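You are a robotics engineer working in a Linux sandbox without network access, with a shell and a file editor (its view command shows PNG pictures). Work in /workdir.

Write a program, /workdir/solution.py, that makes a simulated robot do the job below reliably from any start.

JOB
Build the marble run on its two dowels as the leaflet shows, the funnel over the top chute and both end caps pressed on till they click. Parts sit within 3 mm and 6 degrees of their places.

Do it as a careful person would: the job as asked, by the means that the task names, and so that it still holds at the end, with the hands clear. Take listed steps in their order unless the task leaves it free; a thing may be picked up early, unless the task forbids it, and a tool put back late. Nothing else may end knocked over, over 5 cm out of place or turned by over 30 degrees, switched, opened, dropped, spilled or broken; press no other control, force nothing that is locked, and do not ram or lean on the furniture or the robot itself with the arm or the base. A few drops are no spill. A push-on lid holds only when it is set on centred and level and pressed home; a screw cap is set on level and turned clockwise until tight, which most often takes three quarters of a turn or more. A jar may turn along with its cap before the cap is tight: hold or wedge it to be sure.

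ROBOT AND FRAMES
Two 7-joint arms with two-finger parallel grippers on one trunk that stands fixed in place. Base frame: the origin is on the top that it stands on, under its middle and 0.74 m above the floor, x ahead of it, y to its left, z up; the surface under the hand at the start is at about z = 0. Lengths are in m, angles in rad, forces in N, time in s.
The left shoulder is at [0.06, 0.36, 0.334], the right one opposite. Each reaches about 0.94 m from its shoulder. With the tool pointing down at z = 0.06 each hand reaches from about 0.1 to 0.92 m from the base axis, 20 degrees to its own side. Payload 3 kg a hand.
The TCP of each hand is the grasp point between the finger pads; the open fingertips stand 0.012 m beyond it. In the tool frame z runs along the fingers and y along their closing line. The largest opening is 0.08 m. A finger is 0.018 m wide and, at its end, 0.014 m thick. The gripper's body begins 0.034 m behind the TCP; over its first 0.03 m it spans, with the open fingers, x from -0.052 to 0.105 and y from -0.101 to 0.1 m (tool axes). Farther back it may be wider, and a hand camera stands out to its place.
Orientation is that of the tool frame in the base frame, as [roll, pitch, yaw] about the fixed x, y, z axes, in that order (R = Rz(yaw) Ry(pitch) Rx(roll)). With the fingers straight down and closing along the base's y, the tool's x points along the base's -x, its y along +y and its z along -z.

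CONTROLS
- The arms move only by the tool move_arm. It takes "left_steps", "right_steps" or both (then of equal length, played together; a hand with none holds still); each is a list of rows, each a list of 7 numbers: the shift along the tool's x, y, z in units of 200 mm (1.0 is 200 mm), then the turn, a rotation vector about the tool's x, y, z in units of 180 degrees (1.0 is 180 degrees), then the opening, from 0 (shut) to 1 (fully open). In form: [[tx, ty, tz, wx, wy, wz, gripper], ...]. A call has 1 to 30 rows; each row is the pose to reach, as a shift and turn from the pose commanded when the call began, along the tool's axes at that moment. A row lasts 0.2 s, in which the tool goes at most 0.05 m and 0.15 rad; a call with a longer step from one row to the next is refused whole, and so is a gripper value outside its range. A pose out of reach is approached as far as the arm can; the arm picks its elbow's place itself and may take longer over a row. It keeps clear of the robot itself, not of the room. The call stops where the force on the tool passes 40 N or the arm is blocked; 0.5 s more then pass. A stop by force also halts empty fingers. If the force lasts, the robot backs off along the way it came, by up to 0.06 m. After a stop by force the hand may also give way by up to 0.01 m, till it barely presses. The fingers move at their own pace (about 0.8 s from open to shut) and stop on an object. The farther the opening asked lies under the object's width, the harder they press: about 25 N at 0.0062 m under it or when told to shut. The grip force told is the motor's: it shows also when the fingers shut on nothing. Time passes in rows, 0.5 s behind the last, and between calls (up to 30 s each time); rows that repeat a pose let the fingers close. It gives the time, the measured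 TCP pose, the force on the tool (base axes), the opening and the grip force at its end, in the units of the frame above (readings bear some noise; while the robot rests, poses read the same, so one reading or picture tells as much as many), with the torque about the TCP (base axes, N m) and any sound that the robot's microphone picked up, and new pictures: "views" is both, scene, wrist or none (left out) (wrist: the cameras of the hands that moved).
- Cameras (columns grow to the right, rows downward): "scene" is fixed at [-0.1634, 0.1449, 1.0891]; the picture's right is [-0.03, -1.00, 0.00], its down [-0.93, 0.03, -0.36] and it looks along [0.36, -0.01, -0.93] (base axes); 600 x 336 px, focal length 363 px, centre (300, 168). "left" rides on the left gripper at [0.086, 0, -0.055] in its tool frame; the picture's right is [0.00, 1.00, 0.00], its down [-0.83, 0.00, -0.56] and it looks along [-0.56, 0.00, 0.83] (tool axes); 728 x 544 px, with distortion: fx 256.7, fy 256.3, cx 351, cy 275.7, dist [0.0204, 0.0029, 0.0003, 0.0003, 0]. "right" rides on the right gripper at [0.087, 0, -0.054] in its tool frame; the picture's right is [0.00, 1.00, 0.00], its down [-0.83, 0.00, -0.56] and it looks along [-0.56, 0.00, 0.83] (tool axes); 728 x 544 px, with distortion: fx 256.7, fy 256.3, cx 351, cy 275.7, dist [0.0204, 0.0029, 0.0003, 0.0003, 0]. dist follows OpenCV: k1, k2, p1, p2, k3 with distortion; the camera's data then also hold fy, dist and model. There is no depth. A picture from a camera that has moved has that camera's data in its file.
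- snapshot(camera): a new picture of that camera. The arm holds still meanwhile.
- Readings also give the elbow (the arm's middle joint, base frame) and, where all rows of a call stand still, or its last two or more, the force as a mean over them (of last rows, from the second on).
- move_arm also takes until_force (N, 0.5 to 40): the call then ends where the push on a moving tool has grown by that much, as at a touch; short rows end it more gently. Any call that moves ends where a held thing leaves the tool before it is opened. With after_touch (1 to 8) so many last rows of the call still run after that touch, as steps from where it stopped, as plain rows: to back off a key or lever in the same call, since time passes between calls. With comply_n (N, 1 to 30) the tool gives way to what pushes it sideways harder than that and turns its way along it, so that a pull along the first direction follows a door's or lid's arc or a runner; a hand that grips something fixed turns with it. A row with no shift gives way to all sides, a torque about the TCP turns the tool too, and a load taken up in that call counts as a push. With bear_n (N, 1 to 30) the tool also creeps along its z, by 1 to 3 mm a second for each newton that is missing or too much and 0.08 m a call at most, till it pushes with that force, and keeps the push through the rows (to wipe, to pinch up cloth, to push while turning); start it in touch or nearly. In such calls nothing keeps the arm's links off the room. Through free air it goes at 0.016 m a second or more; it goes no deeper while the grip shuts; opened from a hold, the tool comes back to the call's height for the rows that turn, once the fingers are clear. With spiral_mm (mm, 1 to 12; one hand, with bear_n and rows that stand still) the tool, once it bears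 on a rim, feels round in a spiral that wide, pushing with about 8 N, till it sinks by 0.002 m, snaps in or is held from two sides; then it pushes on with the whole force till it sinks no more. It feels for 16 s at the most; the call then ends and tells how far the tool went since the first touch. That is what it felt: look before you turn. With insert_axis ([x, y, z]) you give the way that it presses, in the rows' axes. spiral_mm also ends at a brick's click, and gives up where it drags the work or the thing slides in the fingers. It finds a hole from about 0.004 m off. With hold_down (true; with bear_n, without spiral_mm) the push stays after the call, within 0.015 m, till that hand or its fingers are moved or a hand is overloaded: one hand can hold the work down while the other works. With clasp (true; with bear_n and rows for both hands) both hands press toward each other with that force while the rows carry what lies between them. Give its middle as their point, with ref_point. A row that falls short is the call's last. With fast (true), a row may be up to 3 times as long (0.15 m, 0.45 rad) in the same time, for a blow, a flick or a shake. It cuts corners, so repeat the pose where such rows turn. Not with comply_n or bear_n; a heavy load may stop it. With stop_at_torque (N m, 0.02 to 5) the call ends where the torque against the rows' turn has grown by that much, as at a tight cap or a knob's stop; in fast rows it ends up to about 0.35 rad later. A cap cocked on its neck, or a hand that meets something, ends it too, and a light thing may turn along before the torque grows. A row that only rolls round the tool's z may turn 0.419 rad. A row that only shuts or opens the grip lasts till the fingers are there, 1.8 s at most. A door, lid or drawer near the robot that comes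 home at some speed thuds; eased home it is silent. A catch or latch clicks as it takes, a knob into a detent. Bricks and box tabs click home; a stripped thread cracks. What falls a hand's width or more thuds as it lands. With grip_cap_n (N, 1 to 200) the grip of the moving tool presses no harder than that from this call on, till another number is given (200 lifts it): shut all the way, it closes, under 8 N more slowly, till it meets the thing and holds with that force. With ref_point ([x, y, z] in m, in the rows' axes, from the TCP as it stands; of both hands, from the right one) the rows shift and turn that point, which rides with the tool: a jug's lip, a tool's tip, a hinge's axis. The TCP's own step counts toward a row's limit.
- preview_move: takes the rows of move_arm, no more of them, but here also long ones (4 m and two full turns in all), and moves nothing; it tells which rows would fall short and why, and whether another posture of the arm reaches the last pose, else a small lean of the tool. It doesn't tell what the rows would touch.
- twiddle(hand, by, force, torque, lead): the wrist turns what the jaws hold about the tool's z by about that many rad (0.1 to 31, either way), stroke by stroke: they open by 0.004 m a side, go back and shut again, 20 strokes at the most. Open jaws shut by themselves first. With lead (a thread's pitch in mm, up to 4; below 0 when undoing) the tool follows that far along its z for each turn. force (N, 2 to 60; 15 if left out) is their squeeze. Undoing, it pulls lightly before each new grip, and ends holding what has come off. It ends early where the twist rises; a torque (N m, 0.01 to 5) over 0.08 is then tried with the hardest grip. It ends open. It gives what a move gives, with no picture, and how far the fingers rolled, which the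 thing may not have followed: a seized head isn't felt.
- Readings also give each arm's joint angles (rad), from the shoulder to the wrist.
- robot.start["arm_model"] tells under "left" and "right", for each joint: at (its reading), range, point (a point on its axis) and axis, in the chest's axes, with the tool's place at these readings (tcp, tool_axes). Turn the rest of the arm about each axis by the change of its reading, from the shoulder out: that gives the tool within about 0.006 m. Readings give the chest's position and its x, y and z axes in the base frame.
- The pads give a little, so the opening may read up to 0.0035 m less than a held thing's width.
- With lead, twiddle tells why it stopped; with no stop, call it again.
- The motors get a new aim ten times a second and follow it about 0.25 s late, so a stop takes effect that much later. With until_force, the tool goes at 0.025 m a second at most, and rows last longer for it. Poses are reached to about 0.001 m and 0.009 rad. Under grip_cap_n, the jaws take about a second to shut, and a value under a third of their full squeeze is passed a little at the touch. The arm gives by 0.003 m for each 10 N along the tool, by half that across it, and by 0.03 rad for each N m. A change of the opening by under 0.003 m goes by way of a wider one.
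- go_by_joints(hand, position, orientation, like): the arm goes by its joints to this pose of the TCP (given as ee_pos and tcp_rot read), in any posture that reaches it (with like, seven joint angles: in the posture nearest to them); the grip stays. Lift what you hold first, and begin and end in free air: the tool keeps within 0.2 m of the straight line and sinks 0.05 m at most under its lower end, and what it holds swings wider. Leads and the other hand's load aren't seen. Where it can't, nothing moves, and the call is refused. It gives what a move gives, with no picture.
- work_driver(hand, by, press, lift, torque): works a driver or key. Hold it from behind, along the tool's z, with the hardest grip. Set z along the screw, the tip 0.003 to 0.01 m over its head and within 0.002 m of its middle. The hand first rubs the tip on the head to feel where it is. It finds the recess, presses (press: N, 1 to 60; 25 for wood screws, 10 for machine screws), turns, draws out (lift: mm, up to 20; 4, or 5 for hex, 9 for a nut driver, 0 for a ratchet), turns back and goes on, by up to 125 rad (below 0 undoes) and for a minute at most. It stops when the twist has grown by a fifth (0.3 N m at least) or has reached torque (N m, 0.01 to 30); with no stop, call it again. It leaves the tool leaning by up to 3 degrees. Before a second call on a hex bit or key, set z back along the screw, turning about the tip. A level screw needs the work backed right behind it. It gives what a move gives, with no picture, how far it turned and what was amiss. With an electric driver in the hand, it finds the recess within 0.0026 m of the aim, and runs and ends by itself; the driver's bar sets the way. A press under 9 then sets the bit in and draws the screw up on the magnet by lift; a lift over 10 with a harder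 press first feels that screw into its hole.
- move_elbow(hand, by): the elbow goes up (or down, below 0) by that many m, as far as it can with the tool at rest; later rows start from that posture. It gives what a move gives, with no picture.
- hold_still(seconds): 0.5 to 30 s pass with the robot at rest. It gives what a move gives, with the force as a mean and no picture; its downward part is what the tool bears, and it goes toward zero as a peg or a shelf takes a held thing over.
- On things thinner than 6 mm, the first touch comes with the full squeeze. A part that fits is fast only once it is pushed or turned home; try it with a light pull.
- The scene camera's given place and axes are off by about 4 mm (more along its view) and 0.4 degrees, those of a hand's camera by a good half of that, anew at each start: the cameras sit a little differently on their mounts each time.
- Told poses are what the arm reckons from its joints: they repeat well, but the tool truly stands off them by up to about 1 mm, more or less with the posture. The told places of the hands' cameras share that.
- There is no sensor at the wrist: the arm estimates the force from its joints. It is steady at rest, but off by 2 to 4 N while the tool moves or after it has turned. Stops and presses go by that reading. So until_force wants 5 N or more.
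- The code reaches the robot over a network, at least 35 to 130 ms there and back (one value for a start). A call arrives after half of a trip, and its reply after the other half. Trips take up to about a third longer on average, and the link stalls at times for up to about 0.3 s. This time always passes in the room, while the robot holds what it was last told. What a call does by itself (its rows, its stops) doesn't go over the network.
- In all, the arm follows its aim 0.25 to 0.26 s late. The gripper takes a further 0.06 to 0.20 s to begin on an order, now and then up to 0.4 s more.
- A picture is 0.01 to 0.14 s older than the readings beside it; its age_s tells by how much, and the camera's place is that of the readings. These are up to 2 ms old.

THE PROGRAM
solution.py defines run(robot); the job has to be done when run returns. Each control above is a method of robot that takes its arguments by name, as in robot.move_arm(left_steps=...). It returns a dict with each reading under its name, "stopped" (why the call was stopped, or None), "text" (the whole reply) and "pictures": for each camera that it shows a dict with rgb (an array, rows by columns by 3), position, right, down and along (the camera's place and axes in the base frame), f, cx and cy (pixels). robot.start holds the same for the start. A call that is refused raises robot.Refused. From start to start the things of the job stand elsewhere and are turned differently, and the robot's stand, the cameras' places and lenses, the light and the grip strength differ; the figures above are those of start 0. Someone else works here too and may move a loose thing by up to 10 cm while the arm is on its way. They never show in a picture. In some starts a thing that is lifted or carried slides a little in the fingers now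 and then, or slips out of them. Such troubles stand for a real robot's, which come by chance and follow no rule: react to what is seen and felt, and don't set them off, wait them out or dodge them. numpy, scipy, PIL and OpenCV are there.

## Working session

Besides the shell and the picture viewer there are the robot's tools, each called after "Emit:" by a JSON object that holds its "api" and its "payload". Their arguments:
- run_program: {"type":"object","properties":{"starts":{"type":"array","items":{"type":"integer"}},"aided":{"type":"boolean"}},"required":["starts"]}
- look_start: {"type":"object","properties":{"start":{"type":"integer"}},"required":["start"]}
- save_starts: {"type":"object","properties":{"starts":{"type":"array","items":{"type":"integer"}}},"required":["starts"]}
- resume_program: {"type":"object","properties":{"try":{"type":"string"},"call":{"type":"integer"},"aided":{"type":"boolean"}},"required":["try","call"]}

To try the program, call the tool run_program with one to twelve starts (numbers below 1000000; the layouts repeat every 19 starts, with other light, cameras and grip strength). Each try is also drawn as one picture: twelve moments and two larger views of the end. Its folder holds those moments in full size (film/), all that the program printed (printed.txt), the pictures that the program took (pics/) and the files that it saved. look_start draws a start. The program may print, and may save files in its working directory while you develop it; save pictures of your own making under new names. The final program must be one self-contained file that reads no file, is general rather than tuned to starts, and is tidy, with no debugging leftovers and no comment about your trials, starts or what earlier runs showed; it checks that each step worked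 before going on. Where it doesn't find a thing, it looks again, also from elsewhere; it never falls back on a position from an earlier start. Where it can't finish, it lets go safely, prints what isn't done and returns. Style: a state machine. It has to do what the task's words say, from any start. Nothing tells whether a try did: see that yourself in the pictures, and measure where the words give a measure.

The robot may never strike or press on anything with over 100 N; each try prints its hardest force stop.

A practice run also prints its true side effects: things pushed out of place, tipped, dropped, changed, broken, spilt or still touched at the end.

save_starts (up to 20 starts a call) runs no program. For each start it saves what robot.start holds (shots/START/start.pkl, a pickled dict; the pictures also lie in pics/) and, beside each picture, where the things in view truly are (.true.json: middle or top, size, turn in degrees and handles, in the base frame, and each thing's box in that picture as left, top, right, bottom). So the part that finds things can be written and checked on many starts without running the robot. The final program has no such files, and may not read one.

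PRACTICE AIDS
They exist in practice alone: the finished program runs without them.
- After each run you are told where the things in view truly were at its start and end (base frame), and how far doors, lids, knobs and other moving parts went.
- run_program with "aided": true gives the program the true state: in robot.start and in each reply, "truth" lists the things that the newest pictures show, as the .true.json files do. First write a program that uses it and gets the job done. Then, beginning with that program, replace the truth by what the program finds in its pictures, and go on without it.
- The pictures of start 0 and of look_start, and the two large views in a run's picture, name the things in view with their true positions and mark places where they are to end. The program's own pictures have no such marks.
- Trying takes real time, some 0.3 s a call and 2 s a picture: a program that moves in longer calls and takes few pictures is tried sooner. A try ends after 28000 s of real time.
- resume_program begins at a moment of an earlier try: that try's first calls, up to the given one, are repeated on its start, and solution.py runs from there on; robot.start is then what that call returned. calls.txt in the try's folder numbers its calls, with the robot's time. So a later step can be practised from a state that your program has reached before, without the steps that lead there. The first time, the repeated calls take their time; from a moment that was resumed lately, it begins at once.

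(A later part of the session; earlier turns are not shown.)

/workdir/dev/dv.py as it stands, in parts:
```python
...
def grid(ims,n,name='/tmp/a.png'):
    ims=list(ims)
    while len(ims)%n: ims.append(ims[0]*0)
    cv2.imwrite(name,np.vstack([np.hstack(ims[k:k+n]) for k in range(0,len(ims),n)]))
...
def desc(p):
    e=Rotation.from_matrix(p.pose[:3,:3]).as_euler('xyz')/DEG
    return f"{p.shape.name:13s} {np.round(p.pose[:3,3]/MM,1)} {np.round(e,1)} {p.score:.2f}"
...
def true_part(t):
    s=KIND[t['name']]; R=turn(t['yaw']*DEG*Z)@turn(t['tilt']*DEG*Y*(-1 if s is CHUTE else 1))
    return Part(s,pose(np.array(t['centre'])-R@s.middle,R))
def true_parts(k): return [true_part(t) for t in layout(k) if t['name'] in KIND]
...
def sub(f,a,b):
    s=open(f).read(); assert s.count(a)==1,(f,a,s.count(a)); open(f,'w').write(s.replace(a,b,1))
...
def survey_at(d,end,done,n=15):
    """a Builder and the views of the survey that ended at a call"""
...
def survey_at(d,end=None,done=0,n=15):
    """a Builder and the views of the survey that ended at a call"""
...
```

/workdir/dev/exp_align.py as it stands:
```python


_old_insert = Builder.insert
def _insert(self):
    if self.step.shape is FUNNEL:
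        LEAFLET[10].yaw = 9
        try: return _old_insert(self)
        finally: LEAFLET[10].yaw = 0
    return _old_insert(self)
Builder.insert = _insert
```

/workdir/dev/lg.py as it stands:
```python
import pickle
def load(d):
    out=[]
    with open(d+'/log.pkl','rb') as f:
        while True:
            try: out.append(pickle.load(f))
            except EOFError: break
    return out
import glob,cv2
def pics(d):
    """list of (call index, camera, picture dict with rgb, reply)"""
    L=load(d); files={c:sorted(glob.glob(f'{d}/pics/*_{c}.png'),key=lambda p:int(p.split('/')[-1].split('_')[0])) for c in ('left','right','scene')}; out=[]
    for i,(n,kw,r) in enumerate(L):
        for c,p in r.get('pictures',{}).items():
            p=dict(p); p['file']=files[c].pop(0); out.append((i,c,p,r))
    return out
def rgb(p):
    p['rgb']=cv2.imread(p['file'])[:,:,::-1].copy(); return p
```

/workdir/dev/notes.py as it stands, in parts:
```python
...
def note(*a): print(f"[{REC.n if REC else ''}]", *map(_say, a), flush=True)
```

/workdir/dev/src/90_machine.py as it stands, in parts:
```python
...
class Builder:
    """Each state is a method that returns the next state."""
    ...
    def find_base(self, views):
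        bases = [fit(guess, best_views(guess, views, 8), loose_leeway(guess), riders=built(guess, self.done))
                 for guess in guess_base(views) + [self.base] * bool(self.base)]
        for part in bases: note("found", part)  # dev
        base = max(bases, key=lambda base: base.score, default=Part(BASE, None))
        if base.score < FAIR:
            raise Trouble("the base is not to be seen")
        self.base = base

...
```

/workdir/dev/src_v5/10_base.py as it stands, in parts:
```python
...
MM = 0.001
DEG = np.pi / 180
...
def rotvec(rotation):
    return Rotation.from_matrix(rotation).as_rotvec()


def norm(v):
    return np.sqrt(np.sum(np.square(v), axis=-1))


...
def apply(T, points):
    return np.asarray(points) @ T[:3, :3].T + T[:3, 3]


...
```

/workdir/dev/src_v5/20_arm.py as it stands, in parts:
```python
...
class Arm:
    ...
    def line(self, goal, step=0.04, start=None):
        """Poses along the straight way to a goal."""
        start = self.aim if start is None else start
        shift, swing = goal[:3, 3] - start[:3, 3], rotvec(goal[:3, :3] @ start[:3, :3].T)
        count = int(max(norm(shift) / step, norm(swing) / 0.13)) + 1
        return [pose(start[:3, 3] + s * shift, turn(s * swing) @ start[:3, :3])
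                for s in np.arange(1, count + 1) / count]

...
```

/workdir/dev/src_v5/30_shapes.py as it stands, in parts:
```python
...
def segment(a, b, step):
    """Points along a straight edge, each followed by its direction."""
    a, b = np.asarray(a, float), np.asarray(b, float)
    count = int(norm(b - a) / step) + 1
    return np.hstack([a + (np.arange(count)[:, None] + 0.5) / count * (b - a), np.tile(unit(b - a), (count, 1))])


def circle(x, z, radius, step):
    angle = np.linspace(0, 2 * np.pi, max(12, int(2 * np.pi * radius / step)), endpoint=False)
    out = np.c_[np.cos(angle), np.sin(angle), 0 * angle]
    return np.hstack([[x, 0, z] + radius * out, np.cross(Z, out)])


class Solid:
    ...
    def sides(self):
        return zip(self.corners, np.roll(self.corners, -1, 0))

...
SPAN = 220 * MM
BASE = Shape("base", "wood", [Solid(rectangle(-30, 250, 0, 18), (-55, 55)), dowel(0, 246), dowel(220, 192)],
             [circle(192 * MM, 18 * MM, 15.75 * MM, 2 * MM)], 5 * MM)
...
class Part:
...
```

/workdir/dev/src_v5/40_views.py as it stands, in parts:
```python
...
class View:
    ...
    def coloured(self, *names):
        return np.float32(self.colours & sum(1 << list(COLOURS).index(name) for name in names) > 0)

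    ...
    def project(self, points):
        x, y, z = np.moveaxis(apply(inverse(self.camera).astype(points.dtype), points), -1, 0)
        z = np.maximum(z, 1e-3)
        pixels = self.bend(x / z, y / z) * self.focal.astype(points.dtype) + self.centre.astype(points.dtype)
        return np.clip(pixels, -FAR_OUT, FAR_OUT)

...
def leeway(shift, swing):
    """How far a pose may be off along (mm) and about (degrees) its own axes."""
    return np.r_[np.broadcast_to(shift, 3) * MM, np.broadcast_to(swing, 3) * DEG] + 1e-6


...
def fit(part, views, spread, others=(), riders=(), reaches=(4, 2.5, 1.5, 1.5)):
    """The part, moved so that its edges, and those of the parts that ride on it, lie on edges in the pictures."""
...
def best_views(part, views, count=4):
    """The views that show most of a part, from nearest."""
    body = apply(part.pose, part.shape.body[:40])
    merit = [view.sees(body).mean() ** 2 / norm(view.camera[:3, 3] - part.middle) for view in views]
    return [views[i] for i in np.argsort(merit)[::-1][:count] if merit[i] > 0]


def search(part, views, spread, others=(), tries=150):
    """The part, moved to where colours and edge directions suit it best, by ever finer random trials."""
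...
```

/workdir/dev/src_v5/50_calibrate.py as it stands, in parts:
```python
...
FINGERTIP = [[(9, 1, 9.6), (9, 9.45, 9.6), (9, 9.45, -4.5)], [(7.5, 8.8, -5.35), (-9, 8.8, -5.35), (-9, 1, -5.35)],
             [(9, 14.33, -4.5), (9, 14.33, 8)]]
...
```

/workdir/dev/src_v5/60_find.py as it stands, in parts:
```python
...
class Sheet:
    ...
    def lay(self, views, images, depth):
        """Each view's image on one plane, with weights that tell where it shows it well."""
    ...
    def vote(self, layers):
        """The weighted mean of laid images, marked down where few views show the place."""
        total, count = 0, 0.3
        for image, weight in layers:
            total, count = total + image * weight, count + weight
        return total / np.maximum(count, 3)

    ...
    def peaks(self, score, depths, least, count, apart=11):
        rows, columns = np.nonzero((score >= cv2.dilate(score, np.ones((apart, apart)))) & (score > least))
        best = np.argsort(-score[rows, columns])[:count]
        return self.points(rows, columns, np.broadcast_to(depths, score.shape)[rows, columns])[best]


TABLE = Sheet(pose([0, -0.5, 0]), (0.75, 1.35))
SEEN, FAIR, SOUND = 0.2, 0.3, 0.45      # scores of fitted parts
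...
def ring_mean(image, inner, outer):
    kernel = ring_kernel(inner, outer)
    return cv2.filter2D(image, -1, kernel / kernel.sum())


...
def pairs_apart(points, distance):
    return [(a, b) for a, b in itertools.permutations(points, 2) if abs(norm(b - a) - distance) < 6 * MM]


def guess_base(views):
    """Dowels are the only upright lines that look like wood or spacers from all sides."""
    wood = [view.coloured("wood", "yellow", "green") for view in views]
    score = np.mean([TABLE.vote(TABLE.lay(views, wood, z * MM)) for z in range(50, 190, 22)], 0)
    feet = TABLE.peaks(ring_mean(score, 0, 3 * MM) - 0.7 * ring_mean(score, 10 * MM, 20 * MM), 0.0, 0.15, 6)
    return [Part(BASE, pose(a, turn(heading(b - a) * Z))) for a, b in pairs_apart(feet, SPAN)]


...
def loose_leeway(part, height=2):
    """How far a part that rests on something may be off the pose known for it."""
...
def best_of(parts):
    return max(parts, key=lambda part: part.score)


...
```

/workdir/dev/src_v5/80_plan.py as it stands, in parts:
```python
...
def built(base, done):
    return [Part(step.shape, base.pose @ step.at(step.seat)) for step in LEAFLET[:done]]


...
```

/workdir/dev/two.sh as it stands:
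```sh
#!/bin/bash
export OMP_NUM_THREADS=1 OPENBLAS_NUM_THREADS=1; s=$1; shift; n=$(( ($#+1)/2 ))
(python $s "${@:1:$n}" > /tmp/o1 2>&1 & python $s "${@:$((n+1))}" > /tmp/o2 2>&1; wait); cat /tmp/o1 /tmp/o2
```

View /tmp/a.png

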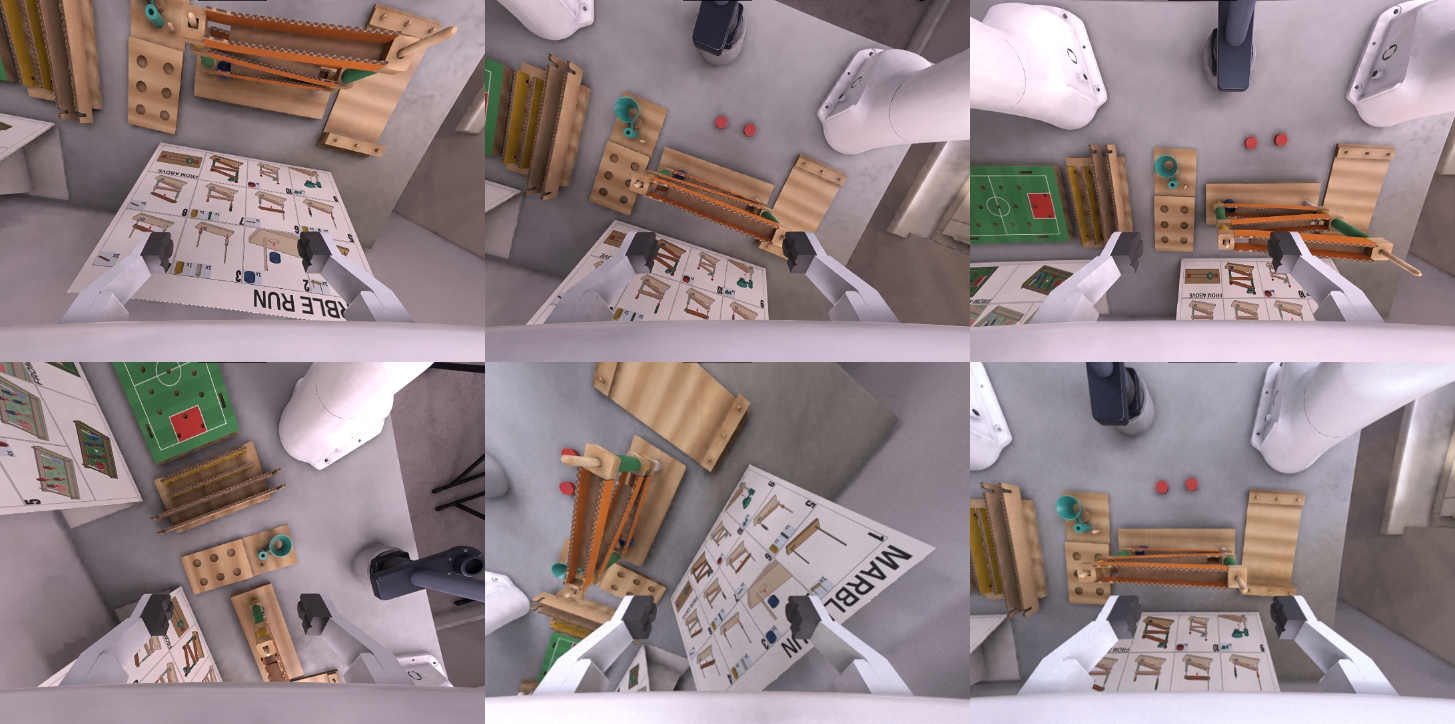

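```bash
cd /workdir/dev; cat > t32.py <<'E'
from dv import *
import sys
for d in sys.argv[1:]:
    b,vs=survey_at(d)
    tb=[true_part(t) for t in b.truth if 'base' in t['name']]
    tb=tb[0] if tb else [p for p in true_parts(int(d.split('start')[1])) if p.shape is BASE][0]
    o=d[-11:]
    for names in (("wood","yellow","green"),("wood",)):
        wood = [view.coloured(*names) for view in vs]
        score = np.mean([TABLE.vote(TABLE.lay(vs, wood, z * MM)) for z in range(50, 190, 22)], 0); s=ring_mean(score, 0, 3 * MM) - 0.7 * ring_mean(score, 10 * MM, 20 * MM)
        P=TABLE.peaks(s,0.,0.15,30); val=[s[int(round((p[1]+.5)/.002)),int(round(p[0]/.002))] for p in P]
        k=[int(norm(P-f).argmin()) for f in apply(tb.pose,[0*X,SPAN*X])]
        o+=f' | n{len(P):2} ranks {k} {val[k[0]]:.2f} {val[k[1]]:.2f} false {max([v for i,v in enumerate(val) if i not in k]+[0]):.2f} pairs {len(pairs_apart(P[:16],SPAN))}'
    print(o,flush=True)
E
./two.sh t32.py ../runs/01[78]* ../runs/021*
```

```text
017_start38 | n30 ranks [0, 1] 0.45 0.42 false 0.40 pairs 4 | n30 ranks [0, 1] 0.45 0.43 false 0.34 pairs 4
017_start39 | n30 ranks [0, 1] 0.44 0.42 false 0.38 pairs 4 | n30 ranks [0, 1] 0.44 0.42 false 0.34 pairs 12
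017_start40 | n30 ranks [0, 1] 0.47 0.44 false 0.35 pairs 4 | n30 ranks [0, 1] 0.47 0.44 false 0.31 pairs 6
017_start41 | n30 ranks [1, 0] 0.43 0.43 false 0.41 pairs 4 | n30 ranks [1, 0] 0.43 0.44 false 0.39 pairs 8
017_start42 | n30 ranks [0, 1] 0.44 0.41 false 0.35 pairs 4 | n30 ranks [0, 1] 0.44 0.42 false 0.32 pairs 8
017_start43 | n30 ranks [0, 1] 0.46 0.39 false 0.35 pairs 6 | n30 ranks [0, 1] 0.46 0.40 false 0.35 pairs 2
017_start44 | n30 ranks [0, 1] 0.48 0.38 false 0.35 pairs 6 | n30 ranks [0, 1] 0.48 0.39 false 0.34 pairs 14
017_start45 | n30 ranks [0, 1] 0.48 0.40 false 0.34 pairs 2 | n30 ranks [0, 1] 0.48 0.40 false 0.35 pairs 12
017_start46 | n30 ranks [0, 1] 0.43 0.41 false 0.35 pairs 2 | n30 ranks [0, 1] 0.43 0.41 false 0.34 pairs 4
017_start47 | n30 ranks [0, 1] 0.46 0.43 false 0.41 pairs 4 | n30 ranks [0, 1] 0.46 0.43 false 0.33 pairs 12
018_start48 | n30 ranks [0, 1] 0.45 0.39 false 0.35 pairs 10 | n30 ranks [0, 1] 0.45 0.40 false 0.34 pairs 10
018_start49 | n30 ranks [1, 0] 0.44 0.48 false 0.36 pairs 2 | n30 ranks [1, 0] 0.44 0.48 false 0.36 pairs 2
018_start50 | n30 ranks [1, 0] 0.45 0.45 false 0.35 pairs 2 | n30 ranks [1, 0] 0.45 0.45 false 0.34 pairs 8
018_start51 | n30 ranks [0, 1] 0.48 0.41 false 0.35 pairs 4 | n30 ranks [0, 1] 0.48 0.42 false 0.35 pairs 6
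018_start52 | n30 ranks [0, 1] 0.46 0.40 false 0.35 pairs 4 | n30 ranks [0, 1] 0.46 0.41 false 0.36 pairs 4
018_start53 | n30 ranks [0, 1] 0.47 0.41 false 0.34 pairs 6 | n30 ranks [0, 1] 0.47 0.41 false 0.33 pairs 8
018_start54 | n30 ranks [0, 1] 0.41 0.40 false 0.38 pairs 2 | n30 ranks [0, 1] 0.42 0.41 false 0.35 pairs 6
018_start55 | n30 ranks [0, 1] 0.49 0.45 false 0.34 pairs 2 | n30 ranks [0, 1] 0.49 0.45 false 0.35 pairs 6
018_start56 | n30 ranks [0, 1] 0.46 0.41 false 0.35 pairs 10 | n30 ranks [0, 1] 0.46 0.43 false 0.33 pairs 6
021_start66 | n30 ranks [13, 14] 0.31 0.31 false 0.43 pairs 4 | n30 ranks [4, 1] 0.33 0.34 false 0.35 pairs 4
```

```bash
cd /workdir/dev; sed -i 's/for names in (("wood","yellow","green"),("wood",)):/for names,w in ((("wood","yellow","green"),1.0),(("wood","yellow","green"),.9)):/; s/- 0.7 \* ring_mean/- w * ring_mean/; s/0.,0.15,30/0.,0.08,30/' t32.py; ./two.sh t32.py ../runs/017* ../runs/020_start6[123] ../runs/021*
```

```text
017_start38 | n30 ranks [0, 3] 0.23 0.19 false 0.22 pairs 8 | n30 ranks [0, 2] 0.30 0.27 false 0.28 pairs 6
017_start39 | n30 ranks [0, 1] 0.22 0.19 false 0.16 pairs 8 | n30 ranks [0, 1] 0.30 0.26 false 0.23 pairs 4
017_start40 | n30 ranks [0, 1] 0.27 0.21 false 0.20 pairs 4 | n30 ranks [0, 1] 0.33 0.29 false 0.23 pairs 4
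017_start41 | n30 ranks [7, 6] 0.20 0.21 false 0.24 pairs 6 | n30 ranks [2, 1] 0.28 0.28 false 0.29 pairs 4
017_start42 | n30 ranks [0, 2] 0.22 0.17 false 0.20 pairs 8 | n30 ranks [0, 1] 0.29 0.25 false 0.23 pairs 8
017_start43 | n30 ranks [1, 16] 0.24 0.15 false 0.25 pairs 8 | n30 ranks [0, 2] 0.32 0.23 false 0.28 pairs 8
017_start44 | n30 ranks [0, 23] 0.28 0.13 false 0.20 pairs 6 | n30 ranks [0, 4] 0.34 0.22 false 0.24 pairs 4
017_start45 | n30 ranks [0, 6] 0.27 0.16 false 0.20 pairs 4 | n30 ranks [0, 2] 0.34 0.24 false 0.24 pairs 8
017_start46 | n30 ranks [0, 3] 0.21 0.17 false 0.17 pairs 6 | n30 ranks [0, 1] 0.28 0.25 false 0.21 pairs 2
017_start47 | n30 ranks [1, 4] 0.24 0.20 false 0.26 pairs 8 | n30 ranks [0, 2] 0.32 0.28 false 0.29 pairs 2
020_start61 | n30 ranks [0, 4] 0.22 0.16 false 0.21 pairs 8 | n30 ranks [0, 1] 0.29 0.24 false 0.23 pairs 8
020_start62 | n30 ranks [1, 13] 0.23 0.15 false 0.26 pairs 10 | n30 ranks [0, 2] 0.31 0.23 false 0.29 pairs 6
020_start63 | n30 ranks [0, 15] 0.28 0.14 false 0.20 pairs 10 | n30 ranks [0, 3] 0.35 0.22 false 0.24 pairs 4
021_start66 | n30 ranks [27, 29] 0.12 0.12 false 0.23 pairs 2 | n30 ranks [21, 25] 0.17 0.17 false 0.30 pairs 2
```

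```bash
cd /workdir/dev; python - <<'E'
from dv import *
sub('src/60_find.py',"0.0, 0.15, 6)","0.0, 0.15, 22)")
E
cat > t32.py <<'E'
from dv import *
import sys
for d in sys.argv[1:]:
    b,vs=survey_at(d); t=time.time()
    o=sorted([fit(g, best_views(g, vs, 8), loose_leeway(g)).score for g in guess_base(vs)])[::-1]
    print(d[-11:],len(o),np.round(o[:4],2),round(time.time()-t,1),flush=True)
E
./two.sh t32.py ../runs/01[78]* ../runs/021*; ./exp.sh exp_align.py
```

```text
017_start38 4 [0.67 0.56 0.3  0.26] 1.0
017_start39 10 [0.63 0.55 0.12 0.12] 1.7
017_start40 4 [0.6  0.52 0.22 0.2 ] 0.9
017_start41 6 [0.67 0.57 0.14 0.11] 1.1
017_start42 14 [0.63 0.53 0.24 0.22] 2.2
017_start43 8 [0.65 0.55 0.15 0.14] 1.4
017_start44 8 [0.65 0.55 0.14 0.12] 1.5
017_start45 2 [0.66 0.57] 0.7
017_start46 2 [0.54 0.47] 0.7
017_start47 10 [0.65 0.56 0.12 0.11] 1.7
018_start48 10 [0.6  0.52 0.27 0.2 ] 1.8
018_start49 8 [0.61 0.55 0.13 0.13] 1.3
018_start50 4 [0.64 0.54 0.23 0.22] 0.9
018_start51 6 [0.69 0.59 0.29 0.27] 1.1
018_start52 6 [0.67 0.57 0.32 0.29] 1.2
018_start53 8 [0.61 0.52 0.22 0.22] 1.4
018_start54 2 [0.68 0.59] 0.7
018_start55 6 [0.64 0.54 0.26 0.24] 1.2
018_start56 12 [0.64 0.53 0.26 0.25] 1.9
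021_start66 6 [0.19 0.19 0.17 0.16] 1.2
built
```

```bash
cd /workdir/dev; cat > t32.py <<'E'
from dv import *
import sys
b,vs=survey_at('021_start66')
wood = [view.coloured("wood", "yellow", "green") for view in vs]
score = np.mean([TABLE.vote(TABLE.lay(vs, wood, z * MM)) for z in range(50, 190, 22)], 0); s=ring_mean(score, 0, 3 * MM) - 0.7 * ring_mean(score, 10 * MM, 20 * MM)
print(TABLE.peaks(s,0.,0.15,22)[:,:2].T/MM)
for g in guess_base(vs):
    print(desc(g),[desc(fit(g, best_views(g, vs, 8), loose_leeway(g), riders=built(g, done))) for done in (0,10)])
E
python t32.py; grep -h "base middle" -o ../runs/*/result* 2>/dev/null | head -1; ls ../runs/019_start66
```

```text
[[ 362.  366.  376.  346.  364.  288.  280.  260.  286.  330.  336.  306.  278.  300.  302.  332.  264.  306.  236.  306.  316.  336.]
 [-404. -460. -488.  238. -368. -312. -408. -402. -294.  -20. -484. -346. -424.  192.  -22.  266. -246. -290. -314. -312. -470.  214.]]
base          [ 376. -488.    0.] [  0.    0.  128.8] 0.00 ['base          [ 377.5 -486.7    0.6] [  0.    0.  129.2] 0.09', 'base          [ 378.9 -486.6    0.6] [ -0.    0.  129.7] 0.09']
base          [330. -20.   0.] [ 0.   0.  98.1] 0.00 ['base          [329.9 -18.4  -0. ] [ 0.  -0.  97.9] 0.19', 'base          [330.1 -19.3  -1. ] [ 0.  -0.  97.7] 0.22']
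base          [300. 192.   0.] [  0.    0.  -81.9] 0.00 ['base          [301.9 194.7   0.4] [  0.  -0. -83.] 0.19', 'base          [300.4 193.4   0.8] [  0.   -0.  -82.3] 0.19']
base          [300. 192.   0.] [  0.    0.  -89.5] 0.00 ['base          [301.7 194.7   1.5] [ -0.   -0.  -89.1] 0.17', 'base          [300.6 193.2  -0.4] [  0.   -0.  -89.2] 0.19']
base          [302. -22.   0.] [ 0.   0.  90.5] 0.00 ['base          [302.9 -21.8  -0.3] [ 0.  -0.  90.5] 0.16', 'base          [303.3 -21.   -0. ] [-0.  -0.  90.7] 0.19']
base          [ 236. -314.    0.] [  0.    0.  -51.2] 0.00 ['base          [ 235.9 -313.4    0.6] [  0.    0.  -50.8] 0.08', 'base          [ 236.7 -316.8   -1.2] [  0.    0.  -50.6] 0.08']
calls.txt
film
film.png
log.pkl
mounts2.pkl
mounts3.pkl
pics
printed.txt
solution.py
```

```bash
cd /workdir/dev; cat > t32.py <<'E'
from dv import *
import sys
b,vs=survey_at('021_start66')
for names in (("wood", "yellow", "green","orange"),("yellow", "green","orange"),("wood", "yellow", "green")):
  wood = [view.coloured(*names) for view in vs]
  score = np.mean([TABLE.vote(TABLE.lay(vs, wood, z * MM)) for z in range(50, 190, 22)], 0)
  for r in (3,8):
    s=ring_mean(score, 0, r * MM) - 0.7 * ring_mean(score, r*3.3 * MM, (r*3.3+10) * MM)
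    P=TABLE.peaks(s,0.,0.15,22); k=[int(norm(P-f).argmin()) for f in np.array([[315,205,0],[316,-15,0]])*MM]; print(names,r,k,P[k,:2].ravel()/MM)
for g in guess_base(vs):
    v=best_views(g, vs, 8); t=time.time()
    h=search(g,v,leeway((12,12,0),(0,0,4)),built(g,10),400)
    print(desc(g),desc(fit(h, v, loose_leeway(g), riders=built(h, 10))),time.time()-t)
E
python t32.py
```

```text
('wood', 'yellow', 'green', 'orange') 3 [6, 7] [310. 206. 314. -16.]
('wood', 'yellow', 'green', 'orange') 8 [8, 9] [340. 198. 316. -12.]
('yellow', 'green', 'orange') 3 [1, 7] [316. 212. 316. -16.]
('yellow', 'green', 'orange') 8 [2, 5] [314. 206. 316. -14.]
('wood', 'yellow', 'green') 3 [13, 9] [300. 192. 330. -20.]
('wood', 'yellow', 'green') 8 [7, 10] [292. 190. 310. -22.]
base          [ 376. -488.    0.] [  0.    0.  128.8] 0.00 base          [ 372.2 -503.5    0.8] [ -0.   -0.  123.9] 0.08 0.9947991371154785
base          [330. -20.   0.] [ 0.   0.  98.1] 0.00 base          [315.1 -15.6  -0.2] [-0.  -0.  90.3] 0.28 1.040360450744629
base          [300. 192.   0.] [  0.    0.  -81.9] 0.00 base          [314.8 204.7  -0.2] [ -0.    0.  -89.8] 0.54 0.936744213104248
base          [300. 192.   0.] [  0.    0.  -89.5] 0.00 base          [314.8 204.7  -0.2] [ -0.   -0.  -89.8] 0.54 0.9101521968841553
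base          [302. -22.   0.] [ 0.   0.  90.5] 0.00 base          [315.1 -15.5  -0.2] [-0.  -0.  90.3] 0.28 0.9098107814788818
base          [ 236. -314.    0.] [  0.    0.  -51.2] 0.00 base          [ 216.9 -292.4   -0.8] [ -0.    0.  -52.1] 0.08 0.7426307201385498
```

```bash
cd /workdir/dev; python - <<'E'
from dv import *
sub('src/60_find.py','''    """Dowels are the only upright lines that look like wood or spacers from all sides."""
    wood = [view.coloured("wood", "yellow", "green") for view in views]''','''    """Dowels are upright lines that have the colours of wood or of the parts on them from all sides."""
    wood = [view.coloured("wood", "yellow", "green", "orange") for view in views]''')
sub('src/90_machine.py','''        bases = [fit(guess, best_views(guess, views, 8), loose_leeway(guess), riders=built(guess, self.done))
                 for guess in guess_base(views) + [self.base] * bool(self.base)]
        for part in bases: note("found", part)  # dev
        base = max(bases, key=lambda base: base.score, default=Part(BASE, None))
        if base.score < FAIR:
''','''        def fitted(guess):
            return fit(guess, best_views(guess, views, 8), loose_leeway(guess), riders=built(guess, self.done))

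        def sought(guess):
            return search(guess, best_views(guess, views, 8), leeway((12, 12, 0), (0, 0, 4)), built(guess, self.done), 400)

        guesses = guess_base(views) + [self.base] * bool(self.base)
        base = best_of([Part(BASE, None), *map(fitted, guesses)])
        if base.score < SOUND:
            base = best_of([base, *map(fitted, map(sought, guesses))])
        if base.score: note("found", base)  # dev
        if base.score < FAIR:
''')
E
cat > t32.py <<'E'
from dv import *
import sys
for d in sys.argv[1:]:
    b,vs=survey_at(d); b.done=10*('021' in d); b.find_base(vs)
E
./two.sh t32.py ../runs/01[78]* ../runs/021* | cut -c1-120
cat >> exp_align.py <<'E'
_old_init = Builder.__init__
def _init(self, r):
    _old_init(self, r); self.done = 10
Builder.__init__ = _init
E
./exp.sh exp_align.py
```

```text
[24] found base [364.9  95.1 123.3] [ -0.   0. -90.] sc 0.67 <err [-0.1  0.1  0.3] y-90 t0>
[24] found base [364.9  44.9 123.7] [ -0.    0.  -89.9] sc 0.63 <err [-0.1 -0.1  0.7] y-90 t0>
[24] found base [364.8  44.7 123. ] [ -0.  -0. -90.] sc 0.60 <err [-0.2 -0.3  0. ] y-90 t0>
[24] found base [364.1 346.  122.6] [ -0.    0.  -89.9] sc 0.67 <err [-0.9  1.  -0.4] y-90 t0>
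[24] found base [364.8  44.6 123.2] [ -0.  -0. -90.] sc 0.63 <err [-0.2 -0.4  0.2] y-90 t0>
[24] found base [365.2  -4.4 123.1] [  0.    0.  -89.9] sc 0.65 <err [0.2 0.6 0.1] y-90 t0>
[24] found base [364.6  45.2 123.3] [  0.    0.  -89.9] sc 0.65 <err [-0.4  0.2  0.3] y-90 t0>
[24] found base [364.7  45.  123. ] [ -0.  -0. -90.] sc 0.66 <err [-0.3 -0.  -0. ] y-90 t0>
[24] found base [366.3  42.8 120.6] [  0.  -0. -90.] sc 0.54 <err [ 1.3 -2.2 -2.4] y-90 t0>
[24] found base [314.9  95.2 123.5] [  0.   0. -90.] sc 0.65 <err [-0.1  0.2  0.5] y-90 t0>
[28] found base [365.5  45.2 123.1] [  0.    0.  -89.9] sc 0.60 <err [0.5 0.2 0.1] y-90 t0>
[28] found base [363.3 345.2 123.4] [ -0.   -0.  -89.9] sc 0.61 <err [-1.7  0.2  0.4] y-90 t0>
[28] found base [364.9  44.8 123.9] [ -0.  -0. -90.] sc 0.64 <err [-0.1 -0.2  0.9] y-90 t0>
[29] found base [364.9  45.3 123.8] [ -0.   0. -90.] sc 0.69 <err [-0.1  0.3  0.8] y-90 t0>
[29] found base [365.   -4.8 122.9] [  0.    0.  -89.9] sc 0.67 <err [ 0.   0.2 -0.1] y-90 t0>
[29] found base [364.2  45.4 123.1] [ -0.  -0. -90.] sc 0.61 <err [-0.8  0.4  0.1] y-90 t0>
[28] found base [364.8 244.6 123.5] [ -0.   -0.  -89.9] sc 0.68 <err [-0.2 -0.4  0.5] y-90 t0>
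[28] found base [365.5  44.8 122.6] [  0.   0. -90.] sc 0.64 <err [ 0.5 -0.2 -0.4] y-90 t0>
[28] found base [365.2  45.5 123.5] [  0.    0.  -89.9] sc 0.64 <err [0.2 0.5 0.5] y-90 t0>
[25] found base [315.2  94.7 122.8] [ -0.   -0.  -89.8] sc 0.54 <err [ 0.2 -0.3 -0.2] y-90 t0>
built
```

Emit:
{"api": "resume_program", "payload": {"try": "019_start66", "call": 369, "aided": true}}

```text
start 66: the program ran to its end; ended at 1370 s after 119 calls; force stops 0; side effects: none; picture: runs/022_start66/film.png
truly, at the start (base frame, m): catch cup middle [0.174, 0.211, 0.009], turned 110.0 degrees; short spacer middle [0.227, -0.012, 0.012], turned 146.0 degrees; medium spacer middle [0.236, -0.215, 0.024], turned 132.0 degrees; marble chute middle [0.307, 0.433, 0.013], turned 173.0 degrees; short spacer middle [0.44, 0.01, 0.012], turned 119.0 degrees; long spacer middle [0.431, 0.072, 0.036], turned 166.0 degrees; marble chute middle [0.3, 0.324, 0.034], turned 176.0 degrees; short spacer middle [0.108, -0.084, 0.012], turned 168.0 degrees; long spacer middle [0.334, -0.213, 0.036], turned 28.0 degrees; marble chute middle [0.297, 0.276, 0.034], turned 176.0 degrees; marble funnel middle [0.228, -0.131, 0.023], turned -168.0 degrees; red end cap middle [0.171, 0.058, 0.007], turned 137.0 degrees; red end cap middle [0.158, 0.131, 0.007], turned -22.0 degrees; marble run leaflet middle [0.579, 0.095, 0.133], turned -90.0 degrees; chute rest middle [0.3, 0.324, 0.022], turned -94.0 degrees; marble run base middle [0.315, 0.095, 0.123], turned -90.0 degrees
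truly, at the end (base frame, m): catch cup middle [0.316, 0.013, 0.023], turned -128.0 degrees; medium spacer middle [0.315, 0.205, 0.042], turned -173.0 degrees; marble chute middle [0.316, 0.095, 0.188], turned -90.0 degrees; long spacer middle [0.316, -0.015, 0.092], turned 173.0 degrees; marble chute middle [0.316, 0.095, 0.064], turned -90.0 degrees; short spacer middle [0.316, -0.015, 0.154], turned -163.0 degrees; long spacer middle [0.315, 0.205, 0.154], turned 68.0 degrees; marble chute middle [0.316, 0.096, 0.126], turned 90.0 degrees; marble funnel middle [0.316, 0.174, 0.222], turned -88.0 degrees; red end cap middle [0.315, 0.205, 0.245], turned 85.0 degrees; red end cap middle [0.316, -0.015, 0.189], turned 19.0 degrees
```

```bash
cd /workdir/dev; grep -v -E '^ *$|slid\?|every row' ../runs/022_start66/printed.txt | cut -c1-200 | head -40; grep "\] found" ../runs/017_start46/printed.txt | head -16 | cut -c1-130
```

```text
[26] found base [315.3  94.8 122.7] [ -0.   -0.  -89.8] sc 0.54 <err [ 0.3 -0.2 -0.3] y-90 t0>
[26] seated funnel [315.4 173.8 222. ] [ -0.    0.7 -88.9] sc 0.00 <err [ 87.4 304.8 199. ] y-168 t0>
[26] found funnel [ 227.3 -131.8   22.8] [  -0.4    0.4 -167.3] sc 0.66 <err [-0.7 -0.8 -0.2] y-168 t0>
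[26] found end cap [162.7  61.4   6. ] [-0.2 -0.1  0. ] sc 0.72 <err [-0.3  0.4 -1. ] y129 t0>
[26] found end cap [156.5 131.    5.8] [-0.2 -0.1  0. ] sc 0.69 <err [-0.5  0.  -1.2] y-22 t0>
[26] STEP 10  right funnel cost 4.1 w20 pick [ 258 -125   25] yaw 223 pitch -9 grasp [ 0  0 21] yaw 30 pitch -10 to [315 205 225] yaw 300 pitch -10
[36] close funnel [ 227.3 -131.5   23.1] [   0.2    0.1 -167.8] sc 0.69 <err [-0.7 -0.5  0.1] y-168 t0> [-0.   0.3  0.3]
[38] at pick [0.4 0.5 1.1] 27.80
[39] grip 18.70 [0.2 0.9 1.8]
[39] pinched funnel [ 226.9 -132.2   23.1] [  -0.1    0.  -167.1] sc 0.68 <err [-1.1 -0.2  0.1] y-167 t0>
[40] vantages 0.35 [-60.   0.   0.  60.]
[43] in hand funnel [315.9 233.7 306.8] [  0.3  -0.1 -88.2] sc 0.73 <err [-1.1 -0.3 -0.2] y-88 t0> [-0.3 -0.1  0. ] [ 0.2 -0.1  1.7] 18.50
[43] retarget 2.05
[43] base base [314.6  94.9 123. ] [ -0.1  -0.  -89.8] sc 0.77 <err [-0.4 -0.1  0. ] y-90 t0> [-0.7  0.1  0.3]
[43] level base [314.8  95.  123. ] [  0.    0.  -89.8] sc 0.00 <err [-0.2 -0.  -0. ] y-90 t0>
[47] entry 0.26 [-0.  -0.1  0.3] [-0.8 -1.3 -0.1]
[48] down 0.16 [-0.2  0.2  0.2] [-1.3  0.9  0.6]
[50] verify funnel [319.9 174.3 221.6] [ -0.1   2.  -79. ] sc 0.70 <err [-1.1  0.3 -0.4] y-79 t2>
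Trouble: the funnel is turned aside
[56] verify funnel [314.6 173.6 221.6] [  0.3   2.1 -89. ] sc 0.69 <err [-1.4 -0.4 -0.4] y-89 t2>
[56] STEP 11  right end cap cost 2.1 w28 pick [163  61  16] yaw 330 pitch 14 grasp [ 0  0 16] yaw 0 pitch 14 to [314 205 252] yaw 285 pitch 14
[62] close end cap [162.5  61.2   6.3] [ -0.1  -0.1 -30. ] sc 0.80 <err [-0.5  0.2 -0.7] y129 t0> [-0.2 -0.2  0.3]
[64] at pick [0.4 0.4 0.2] 35.80
[65] grip 26.40 [-1.1  1.8 -0.1]
[65] pinched end cap [162.3  61.2   6.5] [ -0.1  -0.2 -30.1] sc 0.63 <err [-0.7  0.2 -0.5] y129 t0>
[66] vantages 0.25 [-60.  60.   0.  60.]
[68] in hand end cap [314.7 265.5 294.3] [ -0.    0.1 -74.7] sc 0.70 <err [-1.3  0.5 -0.7] y85 t0> [-0.2  0.3 -0.1] [-0.1  0.  -0. ] 26.40
[68] retarget 0.43
[68] base base [315.   94.7 123.5] [  0.   -0.  -89.7] sc 0.68 <err [-0.  -0.3  0.5] y-90 t0> [-0.1 -0.4  0.6]
[68] level base [315.   94.7 123.5] [  0.    0.  -89.7] sc 0.00 <err [-0.  -0.3  0.5] y-90 t0>
[72] entry 0.25 [-0.1  0.2  0.2] [1.1 2.  0.4]
[73] down 1.35 [-0.   0.4  1.3] [-0.6 -1.   2.1]
  [74] move_arm heard: snap
[75] verify end cap [314.6 205.2 244.3] [ -0.   -0.1 -89.7] sc 0.42 <err [-0.4  0.2 -0.7] y85 t0>
[77] press -6 [0.1 0.7 6. ] [-0.4 -2.2 -0.7]
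[78] press -4 [0.3 0.4 3.9] [-1.3 -2.  -1.5]
[79] press -2 [0.1 0.4 1.8] [-2.  -2.2 -1.4]
[80] press 0 [0.2 0.6 1.7] [-2.5 -2.9  2. ]
[81] press 2 [0.2 0.6 1.7] [-2.6 -4.1  3.9]
[82] press 4 [0.3 0.8 1.7] [-2.4 -4.9  7.7]
[24] found base [366.5  43.  121.4] [  0.   -0.  -90.1] sc 0.53
[24] found base [366.5  42.9 121.6] [-0.   0.  89.9] sc 0.44
[24] found cup [177.5 130.4   6.9] [0.2 0.1 0. ] sc 0.42 <err [ 0.5 -0.6 -2.1] y-32 t0>
[24] found medium spacer [ 149.7 -215.    24.1] [ 0.2 -0.2 -0. ] sc 0.59 <err [ 1.7 -3.   0.1] y-123 t0>
[24] found short spacer [486.3 -90.8  10.5] [ 0. -0. -0.] sc 0.66 <err [ 1.3 -2.8 -1.5] y13 t0>
[24] found short spacer [206.5 -54.9   9.8] [-0.1  0.1 -0. ] sc 0.55 <err [ 1.5 -2.9 -2.2] y-103 t0>
[24] found short spacer [245.7 104.   11.6] [-0.2  0.  -0. ] sc 0.42 <err [-0.3 -0.  -0.4] y-100 t0>
[24] found chute [338.  400.   14.1] [ 1.2 -7.3  8.1] sc 0.47 <err [-0.   0.   1.1] y8 t7>
[24] found chute [344.8 221.2  29.6] [  0.1  -0.4 179.3] sc 0.44 <err [-0.2 -1.8 -4.4] y179 t0>
[24] found chute [346.  269.3  29.6] [ -0.9  -0.2 179.4] sc 0.43 <err [-0.  -1.7 -4.4] y179 t0>
[24] found long spacer [ 534.7 -245.    35.6] [-0.1  0.  -0. ] sc 0.68 <err [ 0.7 -3.  -0.4] y-4 t0>
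[24] found long spacer [491.2 -19.   35.4] [-0.1 -0.3  0. ] sc 0.59 <err [ 1.2 -3.  -0.6] y157 t0>
[24] found funnel [137.7 -74.7  11.4] [  6.5  13.9 -75.6] sc 0.50 <err [ 1.7 -2.7 -2.6] y-74 t14>
[24] found end cap [463.3 125.6   3.3] [-0.  0. -0.] sc 0.57 <err [ 0.3 -1.4 -3.7] y-6 t0>
[24] found end cap [162.7  73.3   5.2] [0. 0. 0.] sc 0.49 <err [ 2.7 -2.7 -1.8] y177 t0>
[82] found base [366.5  43.2 121.8] [  0.   -0.  -90.1] sc 0.59
```

```bash
cd /workdir/dev; cat > t33.py <<'E'
from dv import *
b,vs=survey_at('017_start46'); ims=[]
for arm in b.arms:
    own=[v for v in vs if v.arm is arm]; print(arm.side,arm.mount[:3,3]/MM,rotvec(arm.mount[:3,:3])/DEG,[v.width for v in own])
    still=copy.copy(own[0]); still.rgb=np.mean([v.rgb for v in own],0).astype(np.uint8)
    lines = [((np.array(line) * MM + still.width / 2 * Y) * [1, side, 1])[::side] for side in (1, -1) for line in FINGERTIP]
    edges = np.vstack([segment(a, b, 0.6 * MM)[2:-2] for line in lines for a, b in zip(line, line[1:])])
    px=still.project(apply(still.tool,edges[:,:3]))
    for half in (px[:len(px)//2],px[len(px)//2:]):
        c=half.mean(0).astype(int)-45; im=cv2.resize(still.rgb[c[1]:c[1]+90,c[0]:c[0]+90,::-1],None,fx=5,fy=5,interpolation=cv2.INTER_CUBIC)
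        for p in (half-c+.5)*5: cv2.circle(im,tuple(p.astype(int).tolist()),1,(0,255,0),-1)
        ims.append(im)
    tb=[p for p in true_parts(46) if p.shape is BASE][0]; print(desc(tb),desc(fit(tb,best_views(tb,own,8),loose_leeway(tb))))
grid(ims,2)
E
python t33.py
```

```text
left [ 0.92  1.44 -7.09] [-0.18  0.27  0.07] [0.08, 0.08, 0.08, 0.08, 0.08, 0.08, 0.08]
base          [365. 155.   0.] [  0.   0. -90.] 0.00 base          [364.5 155.5   0. ] [  0.   -0.  -89.9] 0.58
right [ 2.31 -1.51 -1.12] [-0.26  0.29  0.05] [0.08, 0.08, 0.08, 0.08, 0.08, 0.08, 0.08, 0.08]
base          [365. 155.   0.] [  0.   0. -90.] 0.00 base          [366.4 152.4  -0.3] [  0.   -0.  -90.1] 0.60
```

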